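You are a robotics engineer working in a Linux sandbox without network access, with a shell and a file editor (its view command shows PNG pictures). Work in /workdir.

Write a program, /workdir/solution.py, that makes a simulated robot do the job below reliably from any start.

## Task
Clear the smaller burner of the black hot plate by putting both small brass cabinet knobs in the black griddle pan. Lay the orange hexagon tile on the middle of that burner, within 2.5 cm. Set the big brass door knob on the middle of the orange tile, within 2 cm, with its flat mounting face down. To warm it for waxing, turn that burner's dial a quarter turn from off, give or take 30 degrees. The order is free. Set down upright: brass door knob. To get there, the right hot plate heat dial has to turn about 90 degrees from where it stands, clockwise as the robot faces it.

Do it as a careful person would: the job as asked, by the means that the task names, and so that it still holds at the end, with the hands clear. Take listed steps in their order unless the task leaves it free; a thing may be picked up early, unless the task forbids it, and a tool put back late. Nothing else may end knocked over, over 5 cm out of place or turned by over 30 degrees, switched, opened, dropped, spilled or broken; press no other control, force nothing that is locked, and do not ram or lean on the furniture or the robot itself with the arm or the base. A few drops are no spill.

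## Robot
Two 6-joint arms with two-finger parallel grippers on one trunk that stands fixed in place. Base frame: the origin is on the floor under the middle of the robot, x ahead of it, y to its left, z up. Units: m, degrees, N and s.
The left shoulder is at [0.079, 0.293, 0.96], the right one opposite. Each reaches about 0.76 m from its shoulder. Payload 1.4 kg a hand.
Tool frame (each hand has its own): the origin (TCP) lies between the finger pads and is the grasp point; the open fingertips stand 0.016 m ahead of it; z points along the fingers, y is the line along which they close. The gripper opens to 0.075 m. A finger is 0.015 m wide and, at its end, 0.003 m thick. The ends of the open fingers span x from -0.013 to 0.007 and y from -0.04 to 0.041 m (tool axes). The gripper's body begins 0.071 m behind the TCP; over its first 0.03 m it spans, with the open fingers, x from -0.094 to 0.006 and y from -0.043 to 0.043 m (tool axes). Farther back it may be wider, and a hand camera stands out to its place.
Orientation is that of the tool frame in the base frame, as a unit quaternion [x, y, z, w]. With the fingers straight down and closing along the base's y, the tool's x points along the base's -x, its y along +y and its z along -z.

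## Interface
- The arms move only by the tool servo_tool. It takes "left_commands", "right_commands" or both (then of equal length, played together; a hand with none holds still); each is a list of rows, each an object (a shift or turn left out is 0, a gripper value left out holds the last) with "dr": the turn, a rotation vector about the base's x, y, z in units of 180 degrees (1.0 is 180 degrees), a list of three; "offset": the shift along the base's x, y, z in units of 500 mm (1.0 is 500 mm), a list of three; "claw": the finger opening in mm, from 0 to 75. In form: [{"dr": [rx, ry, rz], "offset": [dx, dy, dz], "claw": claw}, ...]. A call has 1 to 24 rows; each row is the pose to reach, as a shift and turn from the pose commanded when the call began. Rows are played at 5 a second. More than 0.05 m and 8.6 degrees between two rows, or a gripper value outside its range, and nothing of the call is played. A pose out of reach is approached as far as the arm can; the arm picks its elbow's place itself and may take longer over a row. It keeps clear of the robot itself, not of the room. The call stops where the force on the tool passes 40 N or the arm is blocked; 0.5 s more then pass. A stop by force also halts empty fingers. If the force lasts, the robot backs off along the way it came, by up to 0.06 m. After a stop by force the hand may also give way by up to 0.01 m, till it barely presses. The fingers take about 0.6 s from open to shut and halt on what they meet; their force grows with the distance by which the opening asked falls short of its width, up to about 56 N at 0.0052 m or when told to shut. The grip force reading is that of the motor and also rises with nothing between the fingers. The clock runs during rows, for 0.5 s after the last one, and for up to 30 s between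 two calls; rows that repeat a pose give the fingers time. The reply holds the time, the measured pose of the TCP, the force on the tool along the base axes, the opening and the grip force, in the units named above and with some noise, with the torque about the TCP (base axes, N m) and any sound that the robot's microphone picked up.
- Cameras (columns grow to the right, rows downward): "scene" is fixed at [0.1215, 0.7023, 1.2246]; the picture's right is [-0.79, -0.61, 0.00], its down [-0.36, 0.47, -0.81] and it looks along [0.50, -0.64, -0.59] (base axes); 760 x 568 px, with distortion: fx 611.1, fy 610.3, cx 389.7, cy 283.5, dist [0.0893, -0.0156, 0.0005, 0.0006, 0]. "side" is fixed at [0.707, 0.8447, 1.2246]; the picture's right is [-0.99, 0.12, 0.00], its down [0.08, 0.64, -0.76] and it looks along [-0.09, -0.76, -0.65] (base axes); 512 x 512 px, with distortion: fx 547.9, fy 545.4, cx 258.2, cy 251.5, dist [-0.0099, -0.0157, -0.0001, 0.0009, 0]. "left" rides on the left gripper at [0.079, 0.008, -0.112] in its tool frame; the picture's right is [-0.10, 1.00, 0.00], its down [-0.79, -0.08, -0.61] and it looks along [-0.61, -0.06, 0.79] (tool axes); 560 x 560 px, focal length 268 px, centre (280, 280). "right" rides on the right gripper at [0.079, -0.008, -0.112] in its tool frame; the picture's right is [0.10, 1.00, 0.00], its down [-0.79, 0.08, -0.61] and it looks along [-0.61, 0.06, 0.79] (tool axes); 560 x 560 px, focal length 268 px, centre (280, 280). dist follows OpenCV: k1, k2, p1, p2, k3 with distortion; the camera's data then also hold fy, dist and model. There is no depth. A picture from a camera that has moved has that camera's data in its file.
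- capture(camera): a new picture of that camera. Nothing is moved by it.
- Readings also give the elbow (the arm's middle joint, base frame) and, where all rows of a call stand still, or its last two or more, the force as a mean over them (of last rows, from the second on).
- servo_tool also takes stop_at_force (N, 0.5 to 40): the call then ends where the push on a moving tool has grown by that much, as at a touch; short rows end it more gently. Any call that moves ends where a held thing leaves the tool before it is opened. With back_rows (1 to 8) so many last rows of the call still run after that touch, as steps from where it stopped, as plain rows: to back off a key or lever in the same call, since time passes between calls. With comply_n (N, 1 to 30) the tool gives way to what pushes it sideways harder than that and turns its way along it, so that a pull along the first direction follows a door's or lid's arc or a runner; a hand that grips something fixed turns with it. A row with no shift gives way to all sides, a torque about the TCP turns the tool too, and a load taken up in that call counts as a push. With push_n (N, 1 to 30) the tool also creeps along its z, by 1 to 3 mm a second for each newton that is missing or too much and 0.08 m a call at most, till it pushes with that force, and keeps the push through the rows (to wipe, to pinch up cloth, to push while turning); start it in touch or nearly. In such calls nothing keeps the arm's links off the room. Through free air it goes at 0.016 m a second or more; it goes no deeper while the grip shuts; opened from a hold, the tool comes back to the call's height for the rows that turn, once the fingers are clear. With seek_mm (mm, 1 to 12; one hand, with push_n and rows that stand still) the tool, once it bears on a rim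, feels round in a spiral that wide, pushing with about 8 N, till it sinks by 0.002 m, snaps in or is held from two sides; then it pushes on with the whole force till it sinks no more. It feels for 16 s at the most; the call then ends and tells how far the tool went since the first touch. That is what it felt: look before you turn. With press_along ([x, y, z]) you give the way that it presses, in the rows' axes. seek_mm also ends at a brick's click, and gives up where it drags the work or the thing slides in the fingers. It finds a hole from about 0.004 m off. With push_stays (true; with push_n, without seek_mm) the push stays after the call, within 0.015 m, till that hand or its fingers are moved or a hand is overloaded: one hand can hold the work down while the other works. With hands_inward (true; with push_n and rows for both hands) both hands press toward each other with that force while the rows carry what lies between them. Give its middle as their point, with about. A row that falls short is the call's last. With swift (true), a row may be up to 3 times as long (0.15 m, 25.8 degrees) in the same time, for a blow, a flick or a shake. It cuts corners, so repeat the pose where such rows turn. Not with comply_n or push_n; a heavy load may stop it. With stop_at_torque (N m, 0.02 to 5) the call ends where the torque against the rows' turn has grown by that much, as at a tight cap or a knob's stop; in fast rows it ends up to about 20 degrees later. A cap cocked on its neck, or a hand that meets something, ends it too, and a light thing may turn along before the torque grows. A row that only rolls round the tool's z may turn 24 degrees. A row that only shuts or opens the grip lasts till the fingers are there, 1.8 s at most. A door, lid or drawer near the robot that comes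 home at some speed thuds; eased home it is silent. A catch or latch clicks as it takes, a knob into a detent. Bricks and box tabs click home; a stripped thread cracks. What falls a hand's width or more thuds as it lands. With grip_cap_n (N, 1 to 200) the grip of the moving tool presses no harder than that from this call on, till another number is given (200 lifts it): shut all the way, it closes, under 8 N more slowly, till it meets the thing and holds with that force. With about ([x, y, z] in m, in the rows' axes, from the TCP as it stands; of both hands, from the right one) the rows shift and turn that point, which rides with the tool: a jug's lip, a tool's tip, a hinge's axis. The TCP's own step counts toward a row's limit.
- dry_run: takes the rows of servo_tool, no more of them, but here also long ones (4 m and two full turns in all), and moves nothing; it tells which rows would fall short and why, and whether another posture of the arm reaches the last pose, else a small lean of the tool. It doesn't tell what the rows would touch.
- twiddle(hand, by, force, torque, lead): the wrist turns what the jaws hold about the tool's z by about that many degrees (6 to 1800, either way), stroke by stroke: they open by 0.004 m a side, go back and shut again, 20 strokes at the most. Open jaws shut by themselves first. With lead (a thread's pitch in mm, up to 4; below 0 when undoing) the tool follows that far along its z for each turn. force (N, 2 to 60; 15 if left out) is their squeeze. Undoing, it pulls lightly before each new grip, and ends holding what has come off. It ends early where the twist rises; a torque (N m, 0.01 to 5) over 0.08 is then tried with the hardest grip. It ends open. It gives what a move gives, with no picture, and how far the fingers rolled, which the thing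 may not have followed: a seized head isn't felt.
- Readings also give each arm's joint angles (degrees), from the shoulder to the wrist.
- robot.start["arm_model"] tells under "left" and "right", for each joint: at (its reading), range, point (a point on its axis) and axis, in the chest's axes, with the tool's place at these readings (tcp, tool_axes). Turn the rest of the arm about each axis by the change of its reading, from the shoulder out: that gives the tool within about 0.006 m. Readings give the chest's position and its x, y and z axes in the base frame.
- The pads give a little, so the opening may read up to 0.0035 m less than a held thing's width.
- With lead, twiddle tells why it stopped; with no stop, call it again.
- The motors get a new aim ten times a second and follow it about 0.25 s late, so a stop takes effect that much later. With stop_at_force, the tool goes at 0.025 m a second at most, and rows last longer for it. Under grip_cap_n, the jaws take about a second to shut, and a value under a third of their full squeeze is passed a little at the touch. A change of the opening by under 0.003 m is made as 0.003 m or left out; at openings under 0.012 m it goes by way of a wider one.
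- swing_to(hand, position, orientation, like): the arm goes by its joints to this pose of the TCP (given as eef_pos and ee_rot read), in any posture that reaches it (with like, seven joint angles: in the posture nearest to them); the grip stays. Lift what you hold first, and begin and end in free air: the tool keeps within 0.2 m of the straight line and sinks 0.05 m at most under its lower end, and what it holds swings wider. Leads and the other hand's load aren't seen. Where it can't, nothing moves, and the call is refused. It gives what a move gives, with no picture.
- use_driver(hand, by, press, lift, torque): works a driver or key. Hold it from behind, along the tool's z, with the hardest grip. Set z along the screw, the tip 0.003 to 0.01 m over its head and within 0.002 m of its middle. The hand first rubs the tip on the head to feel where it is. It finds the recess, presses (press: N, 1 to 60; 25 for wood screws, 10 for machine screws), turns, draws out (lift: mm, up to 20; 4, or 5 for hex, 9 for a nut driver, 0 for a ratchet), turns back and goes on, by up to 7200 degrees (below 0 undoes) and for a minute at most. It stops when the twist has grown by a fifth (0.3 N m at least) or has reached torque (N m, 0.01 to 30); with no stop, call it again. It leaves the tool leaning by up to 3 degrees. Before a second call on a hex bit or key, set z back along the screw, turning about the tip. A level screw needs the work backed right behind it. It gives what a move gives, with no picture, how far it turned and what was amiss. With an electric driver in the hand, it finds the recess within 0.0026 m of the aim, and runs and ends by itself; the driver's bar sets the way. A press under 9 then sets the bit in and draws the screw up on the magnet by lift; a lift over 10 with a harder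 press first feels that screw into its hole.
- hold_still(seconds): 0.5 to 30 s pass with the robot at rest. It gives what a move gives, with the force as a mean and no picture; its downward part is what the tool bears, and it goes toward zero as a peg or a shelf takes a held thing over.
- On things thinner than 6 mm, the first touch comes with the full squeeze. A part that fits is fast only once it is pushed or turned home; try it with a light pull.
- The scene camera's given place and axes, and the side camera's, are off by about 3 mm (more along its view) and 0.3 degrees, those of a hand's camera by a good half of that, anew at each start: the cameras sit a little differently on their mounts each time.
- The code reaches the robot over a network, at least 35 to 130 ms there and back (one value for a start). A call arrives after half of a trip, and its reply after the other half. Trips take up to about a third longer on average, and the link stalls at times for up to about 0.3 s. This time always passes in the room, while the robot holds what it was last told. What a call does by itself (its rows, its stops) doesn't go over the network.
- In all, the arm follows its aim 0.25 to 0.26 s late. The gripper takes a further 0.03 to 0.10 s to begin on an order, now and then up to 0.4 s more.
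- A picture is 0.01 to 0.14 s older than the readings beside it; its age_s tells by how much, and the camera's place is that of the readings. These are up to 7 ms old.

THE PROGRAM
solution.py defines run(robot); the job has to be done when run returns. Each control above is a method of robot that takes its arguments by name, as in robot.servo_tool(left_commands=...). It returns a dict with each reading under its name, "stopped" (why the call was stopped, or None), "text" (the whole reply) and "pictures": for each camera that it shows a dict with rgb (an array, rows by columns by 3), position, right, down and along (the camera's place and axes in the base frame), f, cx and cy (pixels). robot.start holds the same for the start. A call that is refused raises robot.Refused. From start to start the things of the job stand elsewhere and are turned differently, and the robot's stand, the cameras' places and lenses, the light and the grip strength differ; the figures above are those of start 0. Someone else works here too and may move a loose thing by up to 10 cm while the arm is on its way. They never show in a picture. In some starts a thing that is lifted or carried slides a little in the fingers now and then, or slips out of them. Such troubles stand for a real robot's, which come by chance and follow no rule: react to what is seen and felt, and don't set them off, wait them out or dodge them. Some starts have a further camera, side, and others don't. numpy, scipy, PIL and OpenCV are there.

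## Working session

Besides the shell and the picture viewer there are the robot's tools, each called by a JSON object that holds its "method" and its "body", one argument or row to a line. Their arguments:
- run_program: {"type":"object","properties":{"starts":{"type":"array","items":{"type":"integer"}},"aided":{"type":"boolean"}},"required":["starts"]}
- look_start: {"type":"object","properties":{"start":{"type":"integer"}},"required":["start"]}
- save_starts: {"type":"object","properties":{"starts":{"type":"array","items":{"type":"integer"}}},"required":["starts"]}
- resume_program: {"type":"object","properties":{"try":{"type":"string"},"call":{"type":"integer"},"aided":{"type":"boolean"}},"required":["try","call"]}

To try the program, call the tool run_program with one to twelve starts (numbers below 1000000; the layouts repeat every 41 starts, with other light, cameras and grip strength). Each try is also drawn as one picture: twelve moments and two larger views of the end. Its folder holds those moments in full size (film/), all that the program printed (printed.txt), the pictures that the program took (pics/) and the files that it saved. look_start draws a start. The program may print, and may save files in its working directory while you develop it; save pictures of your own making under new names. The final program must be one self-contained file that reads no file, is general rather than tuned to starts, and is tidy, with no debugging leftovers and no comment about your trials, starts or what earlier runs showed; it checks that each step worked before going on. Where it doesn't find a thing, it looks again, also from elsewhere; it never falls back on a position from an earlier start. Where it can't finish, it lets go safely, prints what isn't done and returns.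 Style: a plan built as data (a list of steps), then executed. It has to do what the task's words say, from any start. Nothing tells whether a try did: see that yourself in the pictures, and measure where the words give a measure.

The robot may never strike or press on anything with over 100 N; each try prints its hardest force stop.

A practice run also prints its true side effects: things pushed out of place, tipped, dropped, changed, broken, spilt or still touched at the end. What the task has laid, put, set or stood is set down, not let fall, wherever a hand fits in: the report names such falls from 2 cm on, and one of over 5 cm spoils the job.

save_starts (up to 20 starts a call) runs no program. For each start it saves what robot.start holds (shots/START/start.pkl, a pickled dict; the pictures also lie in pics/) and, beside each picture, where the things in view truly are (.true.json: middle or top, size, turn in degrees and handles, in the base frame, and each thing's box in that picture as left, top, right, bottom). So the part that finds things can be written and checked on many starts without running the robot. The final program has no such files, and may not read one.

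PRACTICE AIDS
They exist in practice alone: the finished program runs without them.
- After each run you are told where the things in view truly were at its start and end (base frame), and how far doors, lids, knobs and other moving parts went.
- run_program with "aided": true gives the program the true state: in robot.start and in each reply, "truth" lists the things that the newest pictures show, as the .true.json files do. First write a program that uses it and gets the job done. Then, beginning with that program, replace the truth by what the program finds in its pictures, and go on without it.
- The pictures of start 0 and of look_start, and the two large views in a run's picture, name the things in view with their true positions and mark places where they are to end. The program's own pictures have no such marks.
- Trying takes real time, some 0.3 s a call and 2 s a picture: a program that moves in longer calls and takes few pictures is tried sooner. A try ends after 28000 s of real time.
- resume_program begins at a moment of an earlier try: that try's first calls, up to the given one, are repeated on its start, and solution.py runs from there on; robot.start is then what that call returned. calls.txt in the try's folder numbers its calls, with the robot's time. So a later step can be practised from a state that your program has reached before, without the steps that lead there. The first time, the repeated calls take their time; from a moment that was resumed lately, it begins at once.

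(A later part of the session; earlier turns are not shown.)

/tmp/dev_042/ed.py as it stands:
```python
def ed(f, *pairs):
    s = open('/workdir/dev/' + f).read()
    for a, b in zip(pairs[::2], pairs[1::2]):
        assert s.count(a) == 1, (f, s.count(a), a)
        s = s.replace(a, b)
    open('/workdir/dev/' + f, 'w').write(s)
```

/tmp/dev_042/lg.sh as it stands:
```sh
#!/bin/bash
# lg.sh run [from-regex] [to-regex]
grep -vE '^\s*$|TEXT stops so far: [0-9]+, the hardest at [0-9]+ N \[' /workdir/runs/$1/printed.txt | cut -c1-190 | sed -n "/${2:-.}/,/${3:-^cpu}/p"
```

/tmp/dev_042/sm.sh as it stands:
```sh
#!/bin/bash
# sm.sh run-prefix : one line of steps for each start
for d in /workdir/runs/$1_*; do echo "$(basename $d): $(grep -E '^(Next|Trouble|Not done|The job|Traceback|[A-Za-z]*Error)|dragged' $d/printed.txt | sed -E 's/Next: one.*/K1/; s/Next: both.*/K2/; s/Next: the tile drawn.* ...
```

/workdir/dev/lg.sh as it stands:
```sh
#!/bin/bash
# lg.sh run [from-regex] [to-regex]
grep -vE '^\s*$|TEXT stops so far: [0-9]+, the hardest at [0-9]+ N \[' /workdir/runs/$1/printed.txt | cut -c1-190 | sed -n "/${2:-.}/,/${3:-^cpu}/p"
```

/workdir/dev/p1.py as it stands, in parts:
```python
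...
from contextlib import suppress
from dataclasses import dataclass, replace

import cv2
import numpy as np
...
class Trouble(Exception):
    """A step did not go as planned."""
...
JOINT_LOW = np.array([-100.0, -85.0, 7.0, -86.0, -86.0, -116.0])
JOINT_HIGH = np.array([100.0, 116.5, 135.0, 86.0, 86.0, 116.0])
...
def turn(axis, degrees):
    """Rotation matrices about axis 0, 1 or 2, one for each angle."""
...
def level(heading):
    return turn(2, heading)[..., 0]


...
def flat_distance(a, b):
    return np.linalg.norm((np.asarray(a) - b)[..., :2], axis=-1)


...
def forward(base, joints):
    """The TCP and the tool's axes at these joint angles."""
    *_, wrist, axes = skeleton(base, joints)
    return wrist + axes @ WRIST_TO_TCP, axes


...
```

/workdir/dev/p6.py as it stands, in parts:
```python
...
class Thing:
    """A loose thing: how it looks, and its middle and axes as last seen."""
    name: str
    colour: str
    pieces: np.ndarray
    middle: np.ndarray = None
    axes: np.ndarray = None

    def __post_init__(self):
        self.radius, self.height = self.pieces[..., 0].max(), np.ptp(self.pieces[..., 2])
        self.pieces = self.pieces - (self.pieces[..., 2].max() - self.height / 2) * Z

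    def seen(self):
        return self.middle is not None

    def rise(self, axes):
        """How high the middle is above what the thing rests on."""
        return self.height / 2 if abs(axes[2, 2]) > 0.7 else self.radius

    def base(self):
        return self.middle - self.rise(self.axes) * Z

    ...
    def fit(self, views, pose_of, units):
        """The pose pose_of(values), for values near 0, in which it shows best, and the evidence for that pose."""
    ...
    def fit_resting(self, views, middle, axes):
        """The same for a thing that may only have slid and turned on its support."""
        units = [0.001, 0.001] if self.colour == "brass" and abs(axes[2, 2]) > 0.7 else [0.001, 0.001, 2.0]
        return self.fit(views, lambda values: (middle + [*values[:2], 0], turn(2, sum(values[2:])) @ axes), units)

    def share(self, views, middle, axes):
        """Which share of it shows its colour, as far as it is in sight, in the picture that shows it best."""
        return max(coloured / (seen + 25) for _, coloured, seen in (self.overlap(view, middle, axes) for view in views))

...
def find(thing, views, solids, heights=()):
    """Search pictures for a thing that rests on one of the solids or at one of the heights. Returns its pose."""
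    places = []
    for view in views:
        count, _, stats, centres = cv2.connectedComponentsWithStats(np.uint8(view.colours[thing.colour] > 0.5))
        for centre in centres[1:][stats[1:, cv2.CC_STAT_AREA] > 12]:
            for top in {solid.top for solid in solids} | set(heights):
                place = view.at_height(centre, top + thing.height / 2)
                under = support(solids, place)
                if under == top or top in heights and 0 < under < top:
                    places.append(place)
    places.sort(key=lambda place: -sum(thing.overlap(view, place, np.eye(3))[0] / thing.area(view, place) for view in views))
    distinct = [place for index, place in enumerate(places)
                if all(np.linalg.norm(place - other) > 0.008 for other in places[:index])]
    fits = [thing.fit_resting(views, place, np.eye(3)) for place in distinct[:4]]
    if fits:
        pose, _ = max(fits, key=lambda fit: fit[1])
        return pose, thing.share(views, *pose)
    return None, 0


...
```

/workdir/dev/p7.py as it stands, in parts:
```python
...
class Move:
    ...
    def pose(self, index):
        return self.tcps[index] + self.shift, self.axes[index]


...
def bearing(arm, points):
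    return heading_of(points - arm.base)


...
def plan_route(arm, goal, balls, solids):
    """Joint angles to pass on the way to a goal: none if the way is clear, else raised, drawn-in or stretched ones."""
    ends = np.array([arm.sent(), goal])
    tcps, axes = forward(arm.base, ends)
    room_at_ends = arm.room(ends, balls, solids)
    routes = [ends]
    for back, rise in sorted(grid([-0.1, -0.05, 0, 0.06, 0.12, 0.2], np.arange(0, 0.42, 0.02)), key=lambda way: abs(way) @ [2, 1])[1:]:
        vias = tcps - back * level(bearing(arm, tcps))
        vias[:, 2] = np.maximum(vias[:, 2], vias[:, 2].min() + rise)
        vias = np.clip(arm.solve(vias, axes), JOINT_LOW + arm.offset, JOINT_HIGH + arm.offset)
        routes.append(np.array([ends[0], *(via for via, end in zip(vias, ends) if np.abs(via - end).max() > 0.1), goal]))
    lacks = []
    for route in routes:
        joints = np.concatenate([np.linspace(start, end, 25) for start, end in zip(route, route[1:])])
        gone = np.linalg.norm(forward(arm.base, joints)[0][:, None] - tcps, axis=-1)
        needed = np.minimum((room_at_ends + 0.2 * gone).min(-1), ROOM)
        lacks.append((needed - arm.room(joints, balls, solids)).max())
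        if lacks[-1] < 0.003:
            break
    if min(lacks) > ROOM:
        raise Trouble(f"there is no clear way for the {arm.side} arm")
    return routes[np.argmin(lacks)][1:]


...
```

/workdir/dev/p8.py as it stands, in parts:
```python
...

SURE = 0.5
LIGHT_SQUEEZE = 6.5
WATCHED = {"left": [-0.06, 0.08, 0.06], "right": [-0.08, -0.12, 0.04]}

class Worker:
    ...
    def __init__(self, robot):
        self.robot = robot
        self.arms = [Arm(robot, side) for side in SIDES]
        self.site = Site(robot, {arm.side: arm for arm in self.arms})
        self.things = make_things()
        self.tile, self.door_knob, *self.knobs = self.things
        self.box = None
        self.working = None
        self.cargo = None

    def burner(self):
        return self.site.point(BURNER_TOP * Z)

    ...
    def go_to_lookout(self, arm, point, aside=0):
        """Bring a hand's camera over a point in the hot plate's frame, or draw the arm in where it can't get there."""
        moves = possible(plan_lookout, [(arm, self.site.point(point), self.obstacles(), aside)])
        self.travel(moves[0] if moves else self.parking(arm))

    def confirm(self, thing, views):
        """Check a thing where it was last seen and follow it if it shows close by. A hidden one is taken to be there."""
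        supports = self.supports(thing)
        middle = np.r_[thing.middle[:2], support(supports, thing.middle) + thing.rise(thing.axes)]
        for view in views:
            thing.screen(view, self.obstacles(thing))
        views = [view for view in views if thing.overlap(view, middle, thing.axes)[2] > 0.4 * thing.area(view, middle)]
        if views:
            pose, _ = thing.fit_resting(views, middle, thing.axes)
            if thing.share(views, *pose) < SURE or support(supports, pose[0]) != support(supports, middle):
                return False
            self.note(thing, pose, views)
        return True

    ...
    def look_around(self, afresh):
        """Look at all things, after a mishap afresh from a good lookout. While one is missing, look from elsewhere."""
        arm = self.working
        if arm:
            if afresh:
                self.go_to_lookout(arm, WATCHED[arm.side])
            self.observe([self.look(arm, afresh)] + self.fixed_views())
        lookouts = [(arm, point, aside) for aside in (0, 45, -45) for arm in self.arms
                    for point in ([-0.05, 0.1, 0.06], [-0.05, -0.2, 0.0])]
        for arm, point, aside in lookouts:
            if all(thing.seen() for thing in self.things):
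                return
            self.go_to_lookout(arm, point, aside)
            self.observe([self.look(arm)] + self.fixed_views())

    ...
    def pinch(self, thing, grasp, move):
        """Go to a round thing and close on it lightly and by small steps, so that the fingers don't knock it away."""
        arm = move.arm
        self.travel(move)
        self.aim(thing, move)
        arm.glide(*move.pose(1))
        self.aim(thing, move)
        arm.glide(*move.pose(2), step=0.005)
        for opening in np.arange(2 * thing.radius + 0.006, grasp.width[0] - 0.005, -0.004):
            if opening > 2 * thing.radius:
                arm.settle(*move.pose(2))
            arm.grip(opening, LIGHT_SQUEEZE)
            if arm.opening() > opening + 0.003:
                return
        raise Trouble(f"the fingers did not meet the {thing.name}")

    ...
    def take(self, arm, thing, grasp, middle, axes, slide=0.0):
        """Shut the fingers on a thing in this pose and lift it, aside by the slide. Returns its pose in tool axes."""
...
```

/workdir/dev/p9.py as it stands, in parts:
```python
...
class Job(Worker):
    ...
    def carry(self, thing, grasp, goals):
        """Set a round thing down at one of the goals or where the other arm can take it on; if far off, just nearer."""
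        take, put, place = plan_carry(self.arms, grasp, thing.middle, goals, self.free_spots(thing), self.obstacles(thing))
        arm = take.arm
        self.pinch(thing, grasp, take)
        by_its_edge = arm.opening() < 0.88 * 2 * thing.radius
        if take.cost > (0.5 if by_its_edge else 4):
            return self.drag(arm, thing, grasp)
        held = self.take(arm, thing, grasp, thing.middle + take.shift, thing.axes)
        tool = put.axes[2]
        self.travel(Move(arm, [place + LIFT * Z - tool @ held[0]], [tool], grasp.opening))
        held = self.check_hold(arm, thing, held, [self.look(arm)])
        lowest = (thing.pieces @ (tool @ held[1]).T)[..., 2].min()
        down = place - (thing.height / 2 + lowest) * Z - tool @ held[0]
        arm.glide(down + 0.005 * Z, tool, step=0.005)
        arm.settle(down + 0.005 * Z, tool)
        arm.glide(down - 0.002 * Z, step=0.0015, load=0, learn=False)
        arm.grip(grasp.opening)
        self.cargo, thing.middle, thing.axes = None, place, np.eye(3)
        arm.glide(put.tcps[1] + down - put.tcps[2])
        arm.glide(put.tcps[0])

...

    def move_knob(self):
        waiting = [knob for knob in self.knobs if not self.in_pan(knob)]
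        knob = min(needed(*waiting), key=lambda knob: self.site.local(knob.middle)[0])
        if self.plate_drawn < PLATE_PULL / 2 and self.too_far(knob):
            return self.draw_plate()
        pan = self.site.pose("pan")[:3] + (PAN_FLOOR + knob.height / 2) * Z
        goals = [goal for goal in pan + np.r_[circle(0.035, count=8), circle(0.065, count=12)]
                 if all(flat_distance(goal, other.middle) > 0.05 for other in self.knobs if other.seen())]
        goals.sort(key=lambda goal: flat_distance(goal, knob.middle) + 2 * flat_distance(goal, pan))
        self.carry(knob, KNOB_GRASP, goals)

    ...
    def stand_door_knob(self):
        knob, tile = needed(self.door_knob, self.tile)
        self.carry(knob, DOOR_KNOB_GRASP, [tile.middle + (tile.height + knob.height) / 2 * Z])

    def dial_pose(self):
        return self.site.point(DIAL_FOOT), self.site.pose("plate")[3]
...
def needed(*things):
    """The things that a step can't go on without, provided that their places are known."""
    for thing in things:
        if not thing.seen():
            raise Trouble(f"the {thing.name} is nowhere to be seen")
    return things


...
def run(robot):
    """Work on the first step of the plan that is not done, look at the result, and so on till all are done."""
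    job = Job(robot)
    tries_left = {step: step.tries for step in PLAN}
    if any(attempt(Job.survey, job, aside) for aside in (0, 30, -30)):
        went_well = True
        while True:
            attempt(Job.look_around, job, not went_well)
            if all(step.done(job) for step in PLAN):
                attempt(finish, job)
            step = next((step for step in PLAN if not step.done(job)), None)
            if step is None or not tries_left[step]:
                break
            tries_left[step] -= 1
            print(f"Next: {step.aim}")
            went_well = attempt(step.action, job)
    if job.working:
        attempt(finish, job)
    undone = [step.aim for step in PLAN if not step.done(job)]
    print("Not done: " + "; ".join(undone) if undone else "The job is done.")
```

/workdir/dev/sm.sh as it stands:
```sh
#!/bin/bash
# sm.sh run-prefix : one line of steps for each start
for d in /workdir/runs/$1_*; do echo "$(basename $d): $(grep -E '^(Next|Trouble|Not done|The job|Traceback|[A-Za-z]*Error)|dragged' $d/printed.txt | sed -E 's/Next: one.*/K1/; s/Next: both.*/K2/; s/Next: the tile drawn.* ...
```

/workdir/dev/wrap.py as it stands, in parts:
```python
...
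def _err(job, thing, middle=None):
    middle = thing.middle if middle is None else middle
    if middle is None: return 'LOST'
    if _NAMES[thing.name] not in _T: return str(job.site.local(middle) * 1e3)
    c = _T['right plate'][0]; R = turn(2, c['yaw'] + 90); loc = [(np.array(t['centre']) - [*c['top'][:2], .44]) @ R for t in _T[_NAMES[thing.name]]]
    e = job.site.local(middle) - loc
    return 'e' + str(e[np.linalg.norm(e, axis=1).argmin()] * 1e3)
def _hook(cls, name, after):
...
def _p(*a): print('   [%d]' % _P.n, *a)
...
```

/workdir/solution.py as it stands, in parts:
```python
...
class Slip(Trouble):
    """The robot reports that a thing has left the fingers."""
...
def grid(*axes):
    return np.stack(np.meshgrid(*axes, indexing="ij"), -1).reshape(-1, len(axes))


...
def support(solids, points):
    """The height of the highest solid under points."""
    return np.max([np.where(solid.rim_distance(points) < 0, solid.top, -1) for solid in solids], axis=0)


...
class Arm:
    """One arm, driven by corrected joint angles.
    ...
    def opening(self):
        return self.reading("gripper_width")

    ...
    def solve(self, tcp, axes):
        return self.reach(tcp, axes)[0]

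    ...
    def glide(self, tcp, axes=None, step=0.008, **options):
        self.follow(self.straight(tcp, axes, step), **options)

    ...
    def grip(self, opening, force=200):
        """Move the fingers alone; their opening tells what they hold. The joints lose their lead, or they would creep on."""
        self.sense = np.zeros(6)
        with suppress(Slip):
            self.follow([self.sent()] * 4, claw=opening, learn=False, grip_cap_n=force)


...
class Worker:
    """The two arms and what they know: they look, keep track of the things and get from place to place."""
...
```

```bash
cd /workdir/dev; cp ../solution.py keep_055.py; mkdir -p bak055; cp p?.py wrap.py bak055/; cat > e.py <<'EOF'
from ed import ed
ed('p6.py',
'''    """A loose thing: how it looks, and its middle and axes as last seen."""''',
'''    """A loose thing: how it looks, its middle and axes as last seen, and whether it may have tumbled over."""''',
'''    axes: np.ndarray = None

    def __post''', '''    axes: np.ndarray = None
    disturbed: bool = False

    def __post''',
'''    def share(self, views''', '''    def fit_on(self, views, base, axes):
        """The same for a thing near a point of its support. A disturbed one may also be upside down or on its side."""
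        ways_up = [np.eye(3), turn(0, 180), *(turn(2, np.arange(0, 360, 60)) @ turn(1, 90))] if self.disturbed else [axes]
        fits = [self.fit_resting(views, base + self.rise(axes) * Z, axes) for axes in ways_up]
        return max(fits, key=lambda fit: fit[1] * (1 if fit is fits[0] else 0.85))

    def share(self, views''',
'''thing.fit_resting(views, place, np.eye(3)) for place in distinct[:4]]''', '''thing.fit_on(views, place - thing.height / 2 * Z, np.eye(3)) for place in distinct[:4]]''')
ed('p8.py',
'''        middle = np.r_[thing.middle[:2], support(supports, thing.middle) + thing.rise(thing.axes)]
''', '''        base = np.r_[thing.middle[:2], support(supports, thing.middle)]
        middle = base + thing.rise(thing.axes) * Z
''',
'''pose, _ = thing.fit_resting(views, middle, thing.axes)
            if thing.share(views, *pose) < SURE or support(supports, pose[0]) != support(supports, middle):''',
'''pose, _ = thing.fit_on(views, base, thing.axes)
            if thing.share(views, *pose) < SURE or support(supports, pose[0]) != base[2]:''',
'''        self.cargo = None

    def burner''', '''        self.cargo = None
        self.asides = cycle(ASIDES)

    def burner''',
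'''self.go_to_lookout(arm, WATCHED[arm.side])
''', '''self.go_to_lookout(arm, WATCHED[arm.side], next(self.asides))
''',
'''SURE = 0.5
''', '''SURE = 0.5
ASIDES = (0, 30, -30)
''',
'''        arm.glide(*move.pose(2), step=0.005)
        for opening''', '''        thing.disturbed = True
        arm.glide(*move.pose(2), step=0.005)
        for opening''')
ed('p1.py', 'from dataclasses import dataclass, replace\n', 'from dataclasses import dataclass, replace\nfrom itertools import cycle\n')
ed('p9.py',
'''        self.cargo, thing.middle, thing.axes = None, place, np.eye(3)
''', '''        thing.middle, thing.axes = place, tool @ take.axes[2].T @ thing.axes
        self.cargo, thing.disturbed = None, False
''',
'for aside in (0, 30, -30)):', 'for aside in ASIDES):',
'''    def move_knob(self):
''', '''    def move_knob(self):
        """Take a knob to the pan: the first one to the far side, so that the second need not be lifted over it."""
''',
'''        goals.sort(key=lambda goal: flat_distance(goal, knob.middle) + 2 * flat_distance(goal, pan))
''', '''        nearness = -1 if len(waiting) > 1 else 1
        goals.sort(key=lambda goal: nearness * flat_distance(goal, knob.middle) + 2 * flat_distance(goal, pan))
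''',
'''        knob, tile = needed(self.door_knob, self.tile)
''', '''        knob, tile = needed(self.door_knob, self.tile)
        if knob.axes[2, 2] < 0.9:
            raise Trouble("the door knob has fallen over")
''')
ed('p7.py',
'''    for back, rise in sorted(grid([-0.1, -0.05, 0, 0.06, 0.12, 0.2], np.arange(0, 0.42, 0.02)), key=lambda way: abs(way) @ [2, 1])[1:]:
        vias = tcps - back * level(bearing(arm, tcps))
        vias[:, 2] = np.maximum(vias[:, 2], vias[:, 2].min() + rise)
        vias = np.clip(arm.solve(vias, axes), JOINT_LOW + arm.offset, JOINT_HIGH + arm.offset)
        routes.append(np.array([ends[0], *(via for via, end in zip(vias, ends) if np.abs(via - end).max() > 0.1), goal]))
''', '''    for back, rise in sorted(grid([-0.1, -0.05, 0, 0.06, 0.12, 0.2], np.r_[0:0.04:0.005, 0.04:0.42:0.02]), key=lambda way: abs(way) @ [2, 1]):
        vias = tcps - back * level(bearing(arm, tcps))
        vias[:, 2] = np.maximum(vias[:, 2], tcps[:, 2].min() + rise)
        vias[1, 2] = vias[[0, 2], 2].mean()
        vias = np.clip(arm.solve(vias, axes), JOINT_LOW + arm.offset, JOINT_HIGH + arm.offset)
        routes.append(np.array([ends[0], *(via for via in vias if np.abs(via - ends).max(1).min() > 0.1), goal]))
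''',
'''    tcps, axes = forward(arm.base, ends)
    room_at''', '''    tcps, axes = forward(arm.base, np.linspace(*ends, 3))
    room_at''',
'''[:, None] - tcps, axis=-1)
        needed''', '''[:, None] - tcps[::2], axis=-1)
        needed''')
EOF
python e.py; sed -n '/^def plan_route/,/^def plan_lookout/p' p7.py
```

```text
def plan_route(arm, goal, balls, solids):
    """Joint angles to pass on the way to a goal: none if the way is clear, else raised, drawn-in or stretched ones."""
    ends = np.array([arm.sent(), goal])
    tcps, axes = forward(arm.base, np.linspace(*ends, 3))
    room_at_ends = arm.room(ends, balls, solids)
    routes = [ends]
    for back, rise in sorted(grid([-0.1, -0.05, 0, 0.06, 0.12, 0.2], np.r_[0:0.04:0.005, 0.04:0.42:0.02]), key=lambda way: abs(way) @ [2, 1]):
        vias = tcps - back * level(bearing(arm, tcps))
        vias[:, 2] = np.maximum(vias[:, 2], tcps[:, 2].min() + rise)
        vias[1, 2] = vias[[0, 2], 2].mean()
        vias = np.clip(arm.solve(vias, axes), JOINT_LOW + arm.offset, JOINT_HIGH + arm.offset)
        routes.append(np.array([ends[0], *(via for via in vias if np.abs(via - ends).max(1).min() > 0.1), goal]))
    lacks = []
    for route in routes:
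        joints = np.concatenate([np.linspace(start, end, 25) for start, end in zip(route, route[1:])])
        gone = np.linalg.norm(forward(arm.base, joints)[0][:, None] - tcps[::2], axis=-1)
        needed = np.minimum((room_at_ends + 0.2 * gone).min(-1), ROOM)
        lacks.append((needed - arm.room(joints, balls, solids)).max())
        if lacks[-1] < 0.003:
            break
    if min(lacks) > ROOM:
        raise Trouble(f"there is no clear way for the {arm.side} arm")
    return routes[np.argmin(lacks)][1:]


def plan_lookout(arm, point, solids, aside=0.0):
```

```bash
cd /workdir/dev; cat > e.py <<'EOF'
from ed import ed
ed('p7.py', 'tcps[:, 2].min() + rise', 'tcps[::2, 2].min() + rise',
'''    for back, rise in sorted(grid([-0.1, -0.05, 0, 0.06, 0.12, 0.2], np.r_[0:0.04:0.005, 0.04:0.42:0.02]), key=lambda way: abs(way) @ [2, 1]):
''', '''    detours = grid([-0.1, -0.05, 0, 0.06, 0.12, 0.2], np.r_[0:0.04:0.005, 0.04:0.42:0.02])
    for back, rise in sorted(detours, key=lambda detour: abs(detour) @ [2, 1]):
''')
ed('wrap.py', "return 'e' + str(e[np.linalg.norm(e, axis=1).argmin()] * 1e3)", "return 'e' + str(e[np.linalg.norm(e, axis=1).argmin()] * 1e3) + ('' if thing.axes is None or thing.axes[2, 2] > .7 else 'FLIP' if thing.axes[2, 2] < -.7 else 'LYING')")
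EOF
python e.py
cat > drop.py <<'EOF'


# ---- dev: practice drops
_DROP = %s
_dropped = {}
_tk = Worker.take
def _take(j, a, t, *x):
    r = _tk(j, a, t, *x); a._carrying = t.name.split()[-2 if 'knob' in t.name else -1]; return r
Worker.take = _take
_fo = Arm.follow
def _follow(a, path, **k):
    kind = a.__dict__.pop('_carrying', None)
    if kind and _dropped.get(kind, 0) < _DROP.get(kind, (0,))[0]:
        _dropped[kind] = _dropped.get(kind, 0) + 1
        rng = np.random.default_rng(int(abs(a.pose()[0]).sum() * 1e7)); path = np.array(path)
        s = np.r_[0, np.cumsum(np.linalg.norm(np.diff(forward(a.base, path)[0], axis=0), axis=1))]
        n = max(int(np.searchsorted(s, s[-1] * rng.uniform(*_DROP[kind][1:]))), 1); n = min(n, len(path) - 2)
        _fo(a, path[:n], learn=False); _p('DROP', kind, n, len(path), a.pose()[0] * 1e3)
        _fo(a, path[n:n + 2], claw=a.opening() + .012, learn=False); a.grip(0)
        raise Slip('practice drop')
    return _fo(a, path, **k)
Arm.follow = _follow
EOF
cat > mk.sh <<'EOF'
#!/bin/bash
cd /workdir/dev; cat p[1-9].py > ../solution.py; [ "$1" = clean ] || cat wrap.py >> ../solution.py
[ "$1" = drop ] && python -c "import sys;print(open('drop.py').read() % sys.argv[1])" "$2" >> ../solution.py
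python -c "import ast;ast.parse(open('/workdir/solution.py').read())"; wc -l ../solution.py
EOF
./mk.sh drop "{'cabinet': (3, .15, .75)}"; OMP_NUM_THREADS=1 python t11.py "[0,1,28,36]"
```

```text
2003 ../solution.py
0 [0.64  0.015] L c0.0 h-27 p52>c0.0|L c0.6 h-23 p36>c0.4|push 70 w-180 R c1.6 h0 p75|scoop R c0.3 h-22 p18 lay R c0.1 h29 p31 s0|R c0.6 h20 p32>c0.6|dial L c2.0 h-27 p25 90 23s
1 [0.513 0.251] L c0.0 h-10 p60>c0.0|L c0.0 h-2 p56>c0.0|push 0 w90 R c7.4 h40 p35|scoop L c0.7 h-38 p27 lay L c0.2 h9 p31 s0|L c9.9 h-19 p44>c9.1|dial L c2.7 h11 p27 90 22s
28 [ 0.463 -0.442] R c0.0 h-14 p56>c0.0|R c0.0 h-16 p56>c0.0|push 70 w180 R c2.3 h-45 p75|scoop R c1.1 h-90 p21 lay R c0.2 h-34 p34 s0|R c0.0 h-62 p56>c0.0|dial R c4.3 h-59 p14 45|dial R c0.3 h-59 p14 45 21s
36 [ 0.534 -0.442] R c0.0 h-12 p52>c0.0|R c0.0 h-14 p52>c0.0|push 70 w180 R c2.0 h-45 p75|scoop R c0.7 h-82 p18 lay R c0.1 h-24 p31 s0|R c0.0 h-41 p56>c0.0|dial R c0.7 h-66 p18 90 19s
```

```bash
cd /workdir/dev; echo "PLAN[:] = PLAN[slice(*_DROP.get('steps', (None,)))]" >> drop.py; ./mk.sh drop "{'cabinet': (4, .15, .6), 'steps': (2,)}"
```

```text
2004 ../solution.py
```

{"method": "run_program", "body": {
  "starts": [215,205,206,200,213,217],
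  "aided": true
}}

```text
start 215: the program ran to its end; ended at 585 s after 267 calls; force stops 0; side effects: cabinet knob was let fall 3 cm into its place; picture: runs/056_start215/film.png
truly, at the start (base frame, m): cabinet knob middle [0.54, 0.03, 0.527], turned 180.0 degrees; griddle pan middle [0.636, 0.217, 0.537], turned -30.0 degrees; cabinet knob middle [0.6, 0.05, 0.527], turned 180.0 degrees; hexagon floor tile middle [0.45, -0.22, 0.493], turned 180.0 degrees; right plate top [0.59, 0.015, 0.515], turned -90.0 degrees; brass door knob middle [0.579, -0.286, 0.472], turned 13.0 degrees; right hot plate heat dial middle [0.449, 0.015, 0.479], turned to 210.0 degrees (shut 210.0, open 0.0); soda cup middle [0.48, -0.475, 0.815], turned 180.0 degrees; left hot plate heat dial middle [0.449, 0.265, 0.479], turned to 210.0 degrees (shut 210.0, open 0.0); finish nail box middle [0.45, -0.22, 0.465], turned 180.0 degrees; hot plate middle [0.585, 0.14, 0.477], turned -90.0 degrees
truly, at the end (base frame, m): cabinet knob middle [0.506, 0.185, 0.534], turned 43.0 degrees; griddle pan middle [0.631, 0.221, 0.537], turned -31.0 degrees; cabinet knob middle [0.573, 0.217, 0.534], turned 81.0 degrees; hexagon floor tile middle [0.45, -0.22, 0.493], turned 180.0 degrees; right plate top [0.59, 0.015, 0.515], turned -90.0 degrees; brass door knob middle [0.579, -0.286, 0.472], turned 13.0 degrees; right hot plate heat dial middle [0.449, 0.015, 0.479], turned to 210.0 degrees (shut 210.0, open 0.0); soda cup middle [0.48, -0.475, 0.815], turned 180.0 degrees
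truly, parts that move: right hot plate heat dial turns from 210 (shut) to 0 (open) degrees: 210 at the start, 210 to 210 on the way, 210 at the end; left hot plate heat dial turns from 210 (shut) to 0 (open) degrees: 210 at the start, 210 to 210 on the way, 210 at the end; microwave door turns from 0 (shut) to 100 (open) degrees: 0 at the start, 0 to 0 on the way, 0 at the end

start 205: the program ran to its end; ended at 255 s after 115 calls; force stops 0; side effects: cabinet knob was let fall 3 cm into its place; picture: runs/056_start205/film.png
truly, at the start (base frame, m): cabinet knob middle [0.59, 0.03, 0.527], turned 180.0 degrees; griddle pan middle [0.686, 0.217, 0.537], turned -30.0 degrees; cabinet knob middle [0.65, 0.05, 0.527], turned 180.0 degrees; hexagon floor tile middle [0.5, -0.22, 0.493], turned 180.0 degrees; right plate top [0.64, 0.015, 0.515], turned -90.0 degrees; brass door knob middle [0.619, -0.248, 0.472], turned 51.0 degrees; right hot plate heat dial middle [0.499, 0.015, 0.479], turned to 210.0 degrees (shut 210.0, open 0.0); soda cup middle [0.53, -0.475, 0.815], turned 180.0 degrees; finish nail box middle [0.5, -0.22, 0.465], turned 180.0 degrees; left hot plate heat dial middle [0.499, 0.265, 0.479], turned to 210.0 degrees (shut 210.0, open 0.0); hot plate middle [0.635, 0.14, 0.477], turned -90.0 degrees
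truly, at the end (base frame, m): cabinet knob middle [0.623, 0.18, 0.532], turned -164.0 degrees; griddle pan middle [0.686, 0.217, 0.537], turned -30.0 degrees; cabinet knob middle [0.621, 0.147, 0.539], turned -171.0 degrees; hexagon floor tile middle [0.5, -0.22, 0.493], turned 180.0 degrees; right plate top [0.64, 0.015, 0.515], turned -90.0 degrees; brass door knob middle [0.619, -0.248, 0.472], turned 51.0 degrees; right hot plate heat dial middle [0.499, 0.015, 0.479], turned to 210.0 degrees (shut 210.0, open 0.0); soda cup middle [0.53, -0.475, 0.815], turned 180.0 degrees
truly, parts that move: right hot plate heat dial turns from 210 (shut) to 0 (open) degrees: 210 at the start, 210 to 210 on the way, 210 at the end; left hot plate heat dial turns from 210 (shut) to 0 (open) degrees: 210 at the start, 210 to 210 on the way, 210 at the end; microwave door turns from 0 (shut) to 100 (open) degrees: 0 at the start, 0 to 0 on the way, 0 at the end

start 206: the program ran to its end; ended at 313 s after 136 calls; force stops 0; side effects: cabinet knob was dropped, not set down; cabinet knob was let fall 3 cm into its place; cabinet knob was let fall 6 cm into its place; picture: runs/056_start206/film.png
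truly, at the start (base frame, m): cabinet knob middle [0.467, 0.226, 0.527], turned -135.0 degrees; griddle pan middle [0.402, 0.426, 0.537], turned 15.0 degrees; cabinet knob middle [0.495, 0.283, 0.527], turned -135.0 degrees; hexagon floor tile middle [0.58, -0.014, 0.493], turned -135.0 degrees; right plate top [0.513, 0.251, 0.515], turned -45.0 degrees; brass door knob middle [0.655, 0.095, 0.472], turned -87.0 degrees; right hot plate heat dial middle [0.413, 0.151, 0.479], turned to 210.0 degrees (shut 210.0, open 0.0); left hot plate heat dial middle [0.236, 0.328, 0.479], turned to 210.0 degrees (shut 210.0, open 0.0); hot plate middle [0.42, 0.336, 0.477], turned -45.0 degrees; finish nail box middle [0.58, -0.014, 0.465], turned -135.0 degrees
truly, at the end (base frame, m): cabinet knob middle [0.42, 0.374, 0.534], turned 33.0 degrees; griddle pan middle [0.402, 0.426, 0.537], turned 15.0 degrees; cabinet knob middle [0.451, 0.337, 0.517], turned -124.0 degrees; hexagon floor tile middle [0.58, -0.014, 0.493], turned -135.0 degrees; right plate top [0.513, 0.251, 0.515], turned -45.0 degrees; brass door knob middle [0.655, 0.095, 0.472], turned -87.0 degrees; right hot plate heat dial middle [0.413, 0.151, 0.479], turned to 210.0 degrees (shut 210.0, open 0.0)
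truly, parts that move: right hot plate heat dial turns from 210 (shut) to 0 (open) degrees: 210 at the start, 210 to 210 on the way, 210 at the end; left hot plate heat dial turns from 210 (shut) to 0 (open) degrees: 210 at the start, 210 to 210 on the way, 210 at the end

start 200: the program ran to its end; ended at 194 s after 85 calls; force stops 0; side effects: cabinet knob was let fall 3 cm into its place; picture: runs/056_start200/film.png
truly, at the start (base frame, m): cabinet knob middle [0.509, -0.396, 0.527], turned 135.0 degrees; griddle pan middle [0.709, -0.331, 0.537], turned -75.0 degrees; cabinet knob middle [0.566, -0.424, 0.527], turned 135.0 degrees; hexagon floor tile middle [0.269, -0.509, 0.493], turned 135.0 degrees; right plate top [0.534, -0.442, 0.515], turned -135.0 degrees; brass door knob middle [0.374, -0.575, 0.472], turned -8.0 degrees; right hot plate heat dial middle [0.434, -0.342, 0.479], turned to 210.0 degrees (shut 210.0, open 0.0); soda cup middle [0.11, -0.711, 0.815], turned 135.0 degrees; finish nail box middle [0.269, -0.509, 0.465], turned 135.0 degrees
truly, at the end (base frame, m): cabinet knob middle [0.61, -0.297, 0.534], turned 108.0 degrees; griddle pan middle [0.709, -0.331, 0.537], turned -75.0 degrees; cabinet knob middle [0.625, -0.264, 0.532], turned 134.0 degrees; hexagon floor tile middle [0.269, -0.509, 0.493], turned 135.0 degrees; right plate top [0.534, -0.442, 0.515], turned -135.0 degrees; brass door knob middle [0.374, -0.575, 0.472], turned -8.0 degrees; right hot plate heat dial middle [0.434, -0.342, 0.479], turned to 210.0 degrees (shut 210.0, open 0.0); soda cup middle [0.11, -0.711, 0.815], turned 135.0 degrees
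truly, parts that move: right hot plate heat dial turns from 210 (shut) to 0 (open) degrees: 210 at the start, 210 to 210 on the way, 210 at the end; left hot plate heat dial turns from 210 (shut) to 0 (open) degrees: 210 at the start, 210 to 210 on the way, 210 at the end; microwave door turns from 0 (shut) to 100 (open) degrees: 0 at the start, 0 to 0 on the way, 0 at the end

start 213: the program ran to its end; ended at 313 s after 115 calls; force stops 0; side effects: none; picture: runs/056_start213/film.png
truly, at the start (base frame, m): cabinet knob middle [0.54, -0.12, 0.527], turned 180.0 degrees; griddle pan middle [0.636, 0.067, 0.537], turned -30.0 degrees; cabinet knob middle [0.6, -0.1, 0.527], turned 180.0 degrees; hexagon floor tile middle [0.45, -0.37, 0.493], turned 180.0 degrees; right plate top [0.59, -0.135, 0.515], turned -90.0 degrees; brass door knob middle [0.569, -0.363, 0.472], turned -56.0 degrees; right hot plate heat dial middle [0.448, -0.135, 0.479], turned to 210.0 degrees (shut 210.0, open 0.0); left hot plate heat dial middle [0.449, 0.115, 0.479], turned to 210.0 degrees (shut 210.0, open 0.0); hot plate middle [0.585, -0.01, 0.477], turned -90.0 degrees; soda cup middle [0.48, -0.625, 0.815], turned 180.0 degrees; finish nail box middle [0.45, -0.37, 0.465], turned 180.0 degrees
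truly, at the end (base frame, m): cabinet knob middle [0.549, 0.001, 0.539], turned -92.0 degrees; griddle pan middle [0.636, 0.067, 0.537], turned -30.0 degrees; cabinet knob middle [0.6, -0.1, 0.527], turned 180.0 degrees; hexagon floor tile middle [0.45, -0.37, 0.493], turned 180.0 degrees; right plate top [0.59, -0.135, 0.515], turned -90.0 degrees; brass door knob middle [0.569, -0.363, 0.472], turned -56.0 degrees; right hot plate heat dial middle [0.448, -0.135, 0.479], turned to 210.0 degrees (shut 210.0, open 0.0); soda cup middle [0.48, -0.625, 0.815], turned 180.0 degrees
truly, parts that move: right hot plate heat dial turns from 210 (shut) to 0 (open) degrees: 210 at the start, 210 to 210 on the way, 210 at the end; left hot plate heat dial turns from 210 (shut) to 0 (open) degrees: 210 at the start, 210 to 210 on the way, 210 at the end

start 217: the program ran to its end; ended at 353 s after 159 calls; force stops 0; side effects: cabinet knob was let fall 2 cm into its place; picture: runs/056_start217/film.png
truly, at the start (base frame, m): cabinet knob middle [0.54, 0.18, 0.527], turned 180.0 degrees; griddle pan middle [0.636, 0.367, 0.537], turned -30.0 degrees; cabinet knob middle [0.6, 0.2, 0.527], turned 180.0 degrees; hexagon floor tile middle [0.45, -0.07, 0.493], turned 180.0 degrees; right plate top [0.59, 0.165, 0.515], turned -90.0 degrees; brass door knob middle [0.565, -0.063, 0.472], turned 58.0 degrees; right hot plate heat dial middle [0.449, 0.165, 0.479], turned to 210.0 degrees (shut 210.0, open 0.0); soda cup middle [0.48, -0.325, 0.815], turned 180.0 degrees; finish nail box middle [0.45, -0.07, 0.465], turned 180.0 degrees; takeout box middle [0.65, -0.36, 0.77], turned -90.0 degrees; left hot plate heat dial middle [0.449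, 0.415, 0.479], turned to 210.0 degrees (shut 210.0, open 0.0); hot plate middle [0.585, 0.29, 0.477], turned -90.0 degrees; microwave door middle [0.398, -0.464, 0.591], turned to 0.0 degrees (shut 0.0, open 100.0)
truly, at the end (base frame, m): cabinet knob middle [0.542, 0.333, 0.532], turned -171.0 degrees; griddle pan middle [0.636, 0.368, 0.537], turned -30.0 degrees; cabinet knob middle [0.591, 0.38, 0.532], turned -103.0 degrees; hexagon floor tile middle [0.45, -0.07, 0.493], turned 180.0 degrees; right plate top [0.59, 0.165, 0.515], turned -90.0 degrees; brass door knob middle [0.565, -0.063, 0.472], turned 58.0 degrees; right hot plate heat dial middle [0.449, 0.165, 0.479], turned to 210.0 degrees (shut 210.0, open 0.0); soda cup middle [0.48, -0.325, 0.815], turned 180.0 degrees; takeout box middle [0.52, -0.54, 0.76], turned -90.0 degrees; microwave door middle [0.398, -0.464, 0.591], turned to 0.0 degrees (shut 0.0, open 100.0); takeout box middle [0.65, -0.36, 0.77], turned -90.0 degrees
truly, parts that move: right hot plate heat dial turns from 210 (shut) to 0 (open) degrees: 210 at the start, 210 to 210 on the way, 210 at the end; left hot plate heat dial turns from 210 (shut) to 0 (open) degrees: 210 at the start, 210 to 210 on the way, 210 at the end; microwave door turns from 0 (shut) to 100 (open) degrees: 0 at the start, 0 to 0 on the way, 0 at the end
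```

```bash
cd /workdir/dev; ./sm.sh 056; for s in 215 206 213; do echo == $s; ./lg.sh 056_start$s | grep -E "DROP|TRUE cab|Trouble|observe|route|took|dragged|TEXT" | sed -E 's/tile e\[[^]]*\] door e\[[^]]*\]//; s/box .*//; s/over \[[^]]*\]//' | cut -c1-150; done
```

```text
056_start200: K1 {practice drop} K1 {practice drop} K2 {practice drop} DONE 
056_start205: K1 {practice drop} K2 {the first cabinet knob is no longer where it was} K2 {practice drop} K2 {practice drop} DONE 
056_start206: K1 {practice drop} K2 {practice drop} K2 {the second cabinet knob is no longer where it was} K2 {the second cabinet knob is no longer where it was} K2 {the second cabinet knob is no longer where it was} K2 {the second cabinet knob is no longer where it was} K2 {the second cabinet knob is no longer where it was} K2 {the second cabinet knob is no longer where it was} K2 {the second cabinet knob is no longer where it was} Not done: both cabinet knobs in the pan 
056_start213: K1 {the first cabinet knob is no longer where it was} K1 {the first cabinet knob is no longer where it was} K1 {practice drop} K1 {the first cabinet knob is no longer where it was} K1 {the first cabinet knob is no longer where it was} K1 (drag) K1 {the first cabinet knob is no longer where it was} K1 {the first cabinet knob is no longer where it was} Not done: one cabinet knob in the pan; both cabinet knobs in the pan 
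056_start215: K1 {practice drop} K1 (drag) K1 (drag) K1 (drag) K1 {practice drop} K2 {practice drop} K2 {the first cabinet knob is no longer where it was} K2 {practice drop} K2 {no arm can draw the first cabinet knob nearer} K2 (drag) K2 (drag) K2 DONE 
056_start217: K1 {practice drop} K1 {practice drop} K1 {the left arm was stopped: stopped in row 15 (left hand): the held thin} K1 (drag) K1 {practice drop} K2 {practice drop} K2 DONE 
== 215
      [0] TRUE cabinet knob [0.54, 0.03, 0.527] 180.0 0
      [0] TRUE cabinet knob [0.6, 0.05, 0.527] 180.0 0
   [10] observe ri le sc si  firs e[1.5 0.2 0.5] seco e[ 0.2 -0.5  0.5] 
   [13] observe le sc si  firs e[1.4 0.3 0.5] seco e[ 0.6 -0.4  0.5] 
      [22] TEXT stopped in row 3 (left hand): the held thing left the tool; the commanded pose is now the measured one [29.7, 90.7, 0.0, 64.0, -10.7, 
   [25] took second cabinet knob [ 0.1 -0.   9.8] w 0.028 err [-0.   0.6 -2.5]
   [25] route 4  z [100 103 106 109 112 115 115 115 115 115 115 115 115 115 115 115 113 111 109 107 105]
   [26] DROP cabinet 5 18 [555.1  93.8 574.1]
Trouble: practice drop
      [32] TRUE cabinet knob [0.541, 0.116, 0.519] -152.0 90
   [34] observe le sc si  firs e[1.2 0.4 0.5] seco e[ 3.  -2.6 -2.4]LYING 
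   [52] dragged second cabinet knob e[-14.  -17.2  -2.6]LYING
      [53] TRUE cabinet knob [0.528, 0.108, 0.519] -124.0 90
   [55] observe ri sc si  firs e[0.4 1.1 0.5] seco e[ 1.   0.4 -2.4]LYING 
   [75] dragged second cabinet knob e[-19.2   8.9  -2.5]LYING
      [76] TRUE cabinet knob [0.512, 0.117, 0.519] -144.0 90
   [78] observe le sc si  firs e[1.4 0.2 0.5] seco e[ 0.8 -1.1 -2.4]LYING 
      [88] TEXT stopped in row 4 (left hand): the held thing left the tool; the commanded pose is now the measured one [31.9, 89.1, 0.0, 71.7, -0.5, 1
   [94] dragged second cabinet knob e[-19.6   7.3  -2.4]LYING
      [95] TRUE cabinet knob [0.493, 0.124, 0.519] -143.0 90
   [97] observe le sc si  firs e[1.4 0.1 0.5] seco e[ 0.4 -1.7 -2.4]LYING 
   [111] took second cabinet knob [-0.3  0.   9.7] w 0.0245 err [-0.4  0.5 -1.6]
   [111] route 4  z [ 91  96 101 106 111 116 115 115 114 115 116 115 115 115 115 116 114 111 109 106 104]
   [112] DROP cabinet 6 16 [529.1 168.  578.8]
Trouble: practice drop
      [118] TRUE cabinet knob [0.511, 0.178, 0.534] 45.0 90
   [120] observe le sc si  firs e[0.8 0.1 0.5] seco e[0.6 0.1 0.5]LYING 
   [135] took first cabinet knob [ 4.6  0.  10.1] w 0.0272 err [-0.9  0.  -2.9]
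   [135] route 4  z [ 99 102 105 108 111 114 113 113 113 113 114 113 113 113 113 114 112 111 109 108 106]
   [136] DROP cabinet 5 14 [594.9 113.  575.2]
Trouble: practice drop
      [142] TRUE cabinet knob [0.595, 0.112, 0.517] -176.0 0
   [144] observe le sc si  firs e[ 3.2 -1.3 -0.4]LYING seco e[0.6 0.6 0.5]LYING 
Trouble: the first cabinet knob is no longer where it was
   [155] observe le sc si  firs e[ 2.6 -1.6 -2.9] seco e[1.  0.8 0.5]LYING 
   [169] took first cabinet knob [ 0.9 -0.   8.9] w 0.0272 err [-4.6  1.5 -3.5]
   [169] route 4  z [ 89  94  99 104 109 114 112 111 111 112 113 111 111 111 112 114 112 111 109 108 106]
   [170] DROP cabinet 5 19 [590.8 127.6 571. ]
Trouble: practice drop
      [176] TRUE cabinet knob [0.623, 0.121, 0.519] 29.0 90
   [178] observe le sc si  firs e[ 2.4 -0.7 -4.9]FLIP seco e[ 0.4 -0.1  0.5]LYING 
Trouble: no arm can draw the first cabinet knob nearer
      [198] TRUE cabinet knob [0.509, 0.182, 0.534] 44.0 90
      [198] TRUE cabinet knob [0.626, 0.122, 0.519] 42.0 90
   [200] observe le sc si  firs e[ 0.4 -2.7 -4.9]FLIP seco e[-0.1 -1.2  0.5]LYING 
   [218] dragged first cabinet knob e[-8.5 -7.2 -4.9]FLIP
      [219] TRUE cabinet knob [0.507, 0.185, 0.534] 43.0 90
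      [219] TRUE cabinet knob [0.618, 0.121, 0.519] 41.0 90
   [221] observe le sc si  firs e[ 3.  -1.2 -2.4]LYING seco e[-0.6 -1.2  0.5]LYING 
   [235] dragged first cabinet knob e[-12.7  -4.4  -2.4]LYING
      [236] TRUE cabinet knob [0.609, 0.115, 0.519] 26.0 90
   [238] observe le sc si  firs e[ 1.3 -2.9 -2.4]LYING seco e[0.4 0.4 0.5]LYING 
   [253] took first cabinet knob [ 3.2 -0.  11. ] w 0.027 err [-2.9  1.4 -1.4]
   [253] route 4  z [ 86  91  96 101 106 111 109 108 108 109 111 109 108 108 109 111 110 108 107 105 103]
      [255] TRUE cabinet knob [0.571, 0.217, 0.56] 81.0 89
      [261] TRUE cabinet knob [0.573, 0.217, 0.534] 81.0 90
   [263] observe le sc si  firs e[-0.9  3.   0.5]LYING seco e[-0.2  1.4  0.5]LYING 
   [267] observe sc si  firs e[-0.4  2.   0.5]LYING seco e[ 0.8 -0.6  0.5]LYING 
== 206
      [0] TRUE cabinet knob [0.467, 0.226, 0.527] -135.0 0
      [0] TRUE cabinet knob [0.495, 0.283, 0.527] -135.0 0
   [11] observe ri le sc si  firs e[1.2 0.1 0.5] seco e[ 0.9 -0.3  0.5] 
   [14] observe le sc si  firs e[1.  0.2 0.5] seco e[ 0.8 -0.2  0.5] 
   [25] took first cabinet knob [-0.1  0.  10.2] w 0.0284 err [-3.3 -0.1 -0.9]
   [25] route 4  z [100 104 108 112 116 120 119 119 119 119 120 119 119 119 119 120 117 114 111 108 105]
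   [26] DROP cabinet 9 17 [420.4 343.1 582.8]
Trouble: practice drop
      [32] TRUE cabinet knob [0.42, 0.374, 0.534] 33.0 90
   [34] observe le sc si  firs e[ 0.6 -0.3  0.5]LYING seco e[ 0.6 -0.2  0.5] 
   [47] took second cabinet knob [-1.6 -0.  10. ] w 0.029 err [-1.1 -0.5 -0.9]
   [47] route 4  z [100 107 114 121 128 135 134 134 134 134 135 134 134 134 134 135 129 123 117 111 105]
   [48] DROP cabinet 6 16 [447.5 337.5 595.4]
Trouble: practice drop
      [54] TRUE cabinet knob [0.451, 0.337, 0.517] -124.0 0
   [56] observe le sc si  firs e[ 0.9 -0.9  0.5]LYING seco e[ 1.7 -1.4 -2.9] 
Trouble: the second cabinet knob is no longer where it was
   [67] observe le sc si  firs e[ 0.9 -0.2  0.5]LYING seco e[ 1.  -1.5 -2.9] 
Trouble: the second cabinet knob is no longer where it was
   [78] observe le sc si  firs e[ 0.6 -0.6  0.5]LYING seco e[ 1.4 -1.1 -2.9] 
Trouble: the second cabinet knob is no longer where it was
   [89] observe le sc si  firs e[ 0.9 -0.2  0.5]LYING seco e[ 1.7 -0.8 -2.9] 
Trouble: the second cabinet knob is no longer where it was
   [100] observe le sc si  firs e[ 0.8 -0.1  0.5]LYING seco e[ 1.3 -1.7 -2.9] 
Trouble: the second cabinet knob is no longer where it was
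   [111] observe le sc si  firs e[ 0.8 -0.1  0.5]LYING seco e[ 1.6 -1.4 -2.9] 
Trouble: the second cabinet knob is no longer where it was
   [122] observe le sc si  firs e[1.2 0.2 0.5]LYING seco e[ 1.6 -0.7 -2.9] 
Trouble: the second cabinet knob is no longer where it was
   [133] observe le sc si  firs e[ 0.8 -0.1  0.5]LYING seco e[ 0.8 -1.3 -2.9] 
   [136] observe sc si  firs e[ 1.1 -1.1  0.5]LYING seco e[ 0.5 -1.  -2.9] 
== 213
      [0] TRUE cabinet knob [0.54, -0.12, 0.527] 180.0 0
      [0] TRUE cabinet knob [0.6, -0.1, 0.527] 180.0 0
   [11] observe ri le sc si  firs e[ 1.  -0.1  0.5] seco e[1.  0.2 0.5] 
   [14] observe le sc si  firs e[ 0.9 -0.1  0.5] seco e[ 0.9 -0.3  0.5] 
      [20] TRUE cabinet knob [0.57, -0.167, 0.527] -174.0 0
Trouble: the first cabinet knob is no longer where it was
   [27] observe ri sc si  firs e[-4.  10.1  0.5] seco e[ 0.6 -0.2  0.5] 
Trouble: the first cabinet knob is no longer where it was
   [34] observe ri sc si  firs e[ 0.9 -0.2  0.5] seco e[ 1.  -0.1  0.5] 
   [45] took first cabinet knob [-0.9  0.   9.5] w 0.0286 err [-1.9 -0.8 -2.1]
   [45] route 4  z [102 106 110 114 118 122 121 121 121 121 122 121 121 121 121 122 118 115 112 108 105]
   [46] DROP cabinet 10 18 [552.9 -20.5 582.4]
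Trouble: practice drop
      [52] TRUE cabinet knob [0.557, -0.016, 0.545] -159.0 0
   [54] observe ri sc si  firs e[-36.7 533.2 -90. ]LYING seco e[ 1.4 -0.6  0.5] 
Trouble: the first cabinet knob is no longer where it was
   [62] observe le sc si  firs e[-36.8 531.2 -90. ]LYING seco e[ 0.8 -0.   0.5] 
Trouble: the first cabinet knob is no longer where it was
   [70] observe le sc si  firs e[ 13.9   0.5 -30.9]FLIP seco e[1.3 0.5 0.5] 
   [87] dragged first cabinet knob e[ -8.1   0.4 -31. ]FLIP
      [88] TRUE cabinet knob [0.549, 0.001, 0.539] -92.0 36
   [90] observe ri sc si  firs e[  3.   -3.6 -24.9]FLIP seco e[ 0.9 -0.5  0.5] 
Trouble: the first cabinet knob is no longer where it was
   [102] observe le sc si  firs e[  2.6 -10.1 -24.9]FLIP seco e[ 0.4 -0.6  0.5] 
Trouble: the first cabinet knob is no longer where it was
   [111] observe le sc si  firs e[  1.3  -8.1 -24.9]FLIP seco e[ 0.6 -0.1  0.5] 
   [115] observe sc si  firs e[ -0.2  -4.1 -24.9]FLIP seco e[ 0.6 -1.1  0.5] 
```

```bash
cd /workdir/runs; ls 056_start206/v0[5-7]*.jpg 056_start213/v0[5-9]*.jpg 056_start213/v1*.jpg | tr '\n' ' '; python - <<'EOF'
import cv2,glob,numpy as np
F=sorted(glob.glob('056_start206/v0[5-7]*.jpg'))[1:4]+sorted(glob.glob('056_start213/v0[5-9]*.jpg'))[:2]+sorted(glob.glob('056_start213/v09*.jpg'))[:1]
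print(F)
ims=[cv2.imread(f)[300:,100:740] for f in F]
cv2.imwrite('/workdir/dev/c1.png',np.vstack([np.hstack(ims[:3]),np.hstack(ims[3:6])]))
EOF
```

```text
056_start206/v054.jpg 056_start206/v058.jpg 056_start206/v060.jpg 056_start206/v065.jpg 056_start206/v069.jpg 056_start206/v071.jpg 056_start206/v076.jpg 056_start213/v052.jpg 056_start213/v057.jpg 056_start213/v060.jpg 056_start213/v064.jpg 056_start213/v068.jpg 056_start213/v075.jpg 056_start213/v077.jpg 056_start213/v088.jpg 056_start213/v095.jpg 056_start213/v097.jpg 056_start213/v100.jpg 056_start213/v104.jpg 056_start213/v106.jpg 056_start213/v109.jpg ['056_start206/v058.jpg', '056_start206/v060.jpg', '056_start206/v065.jpg', '056_start213/v052.jpg', '056_start213/v057.jpg', '056_start213/v095.jpg']
```

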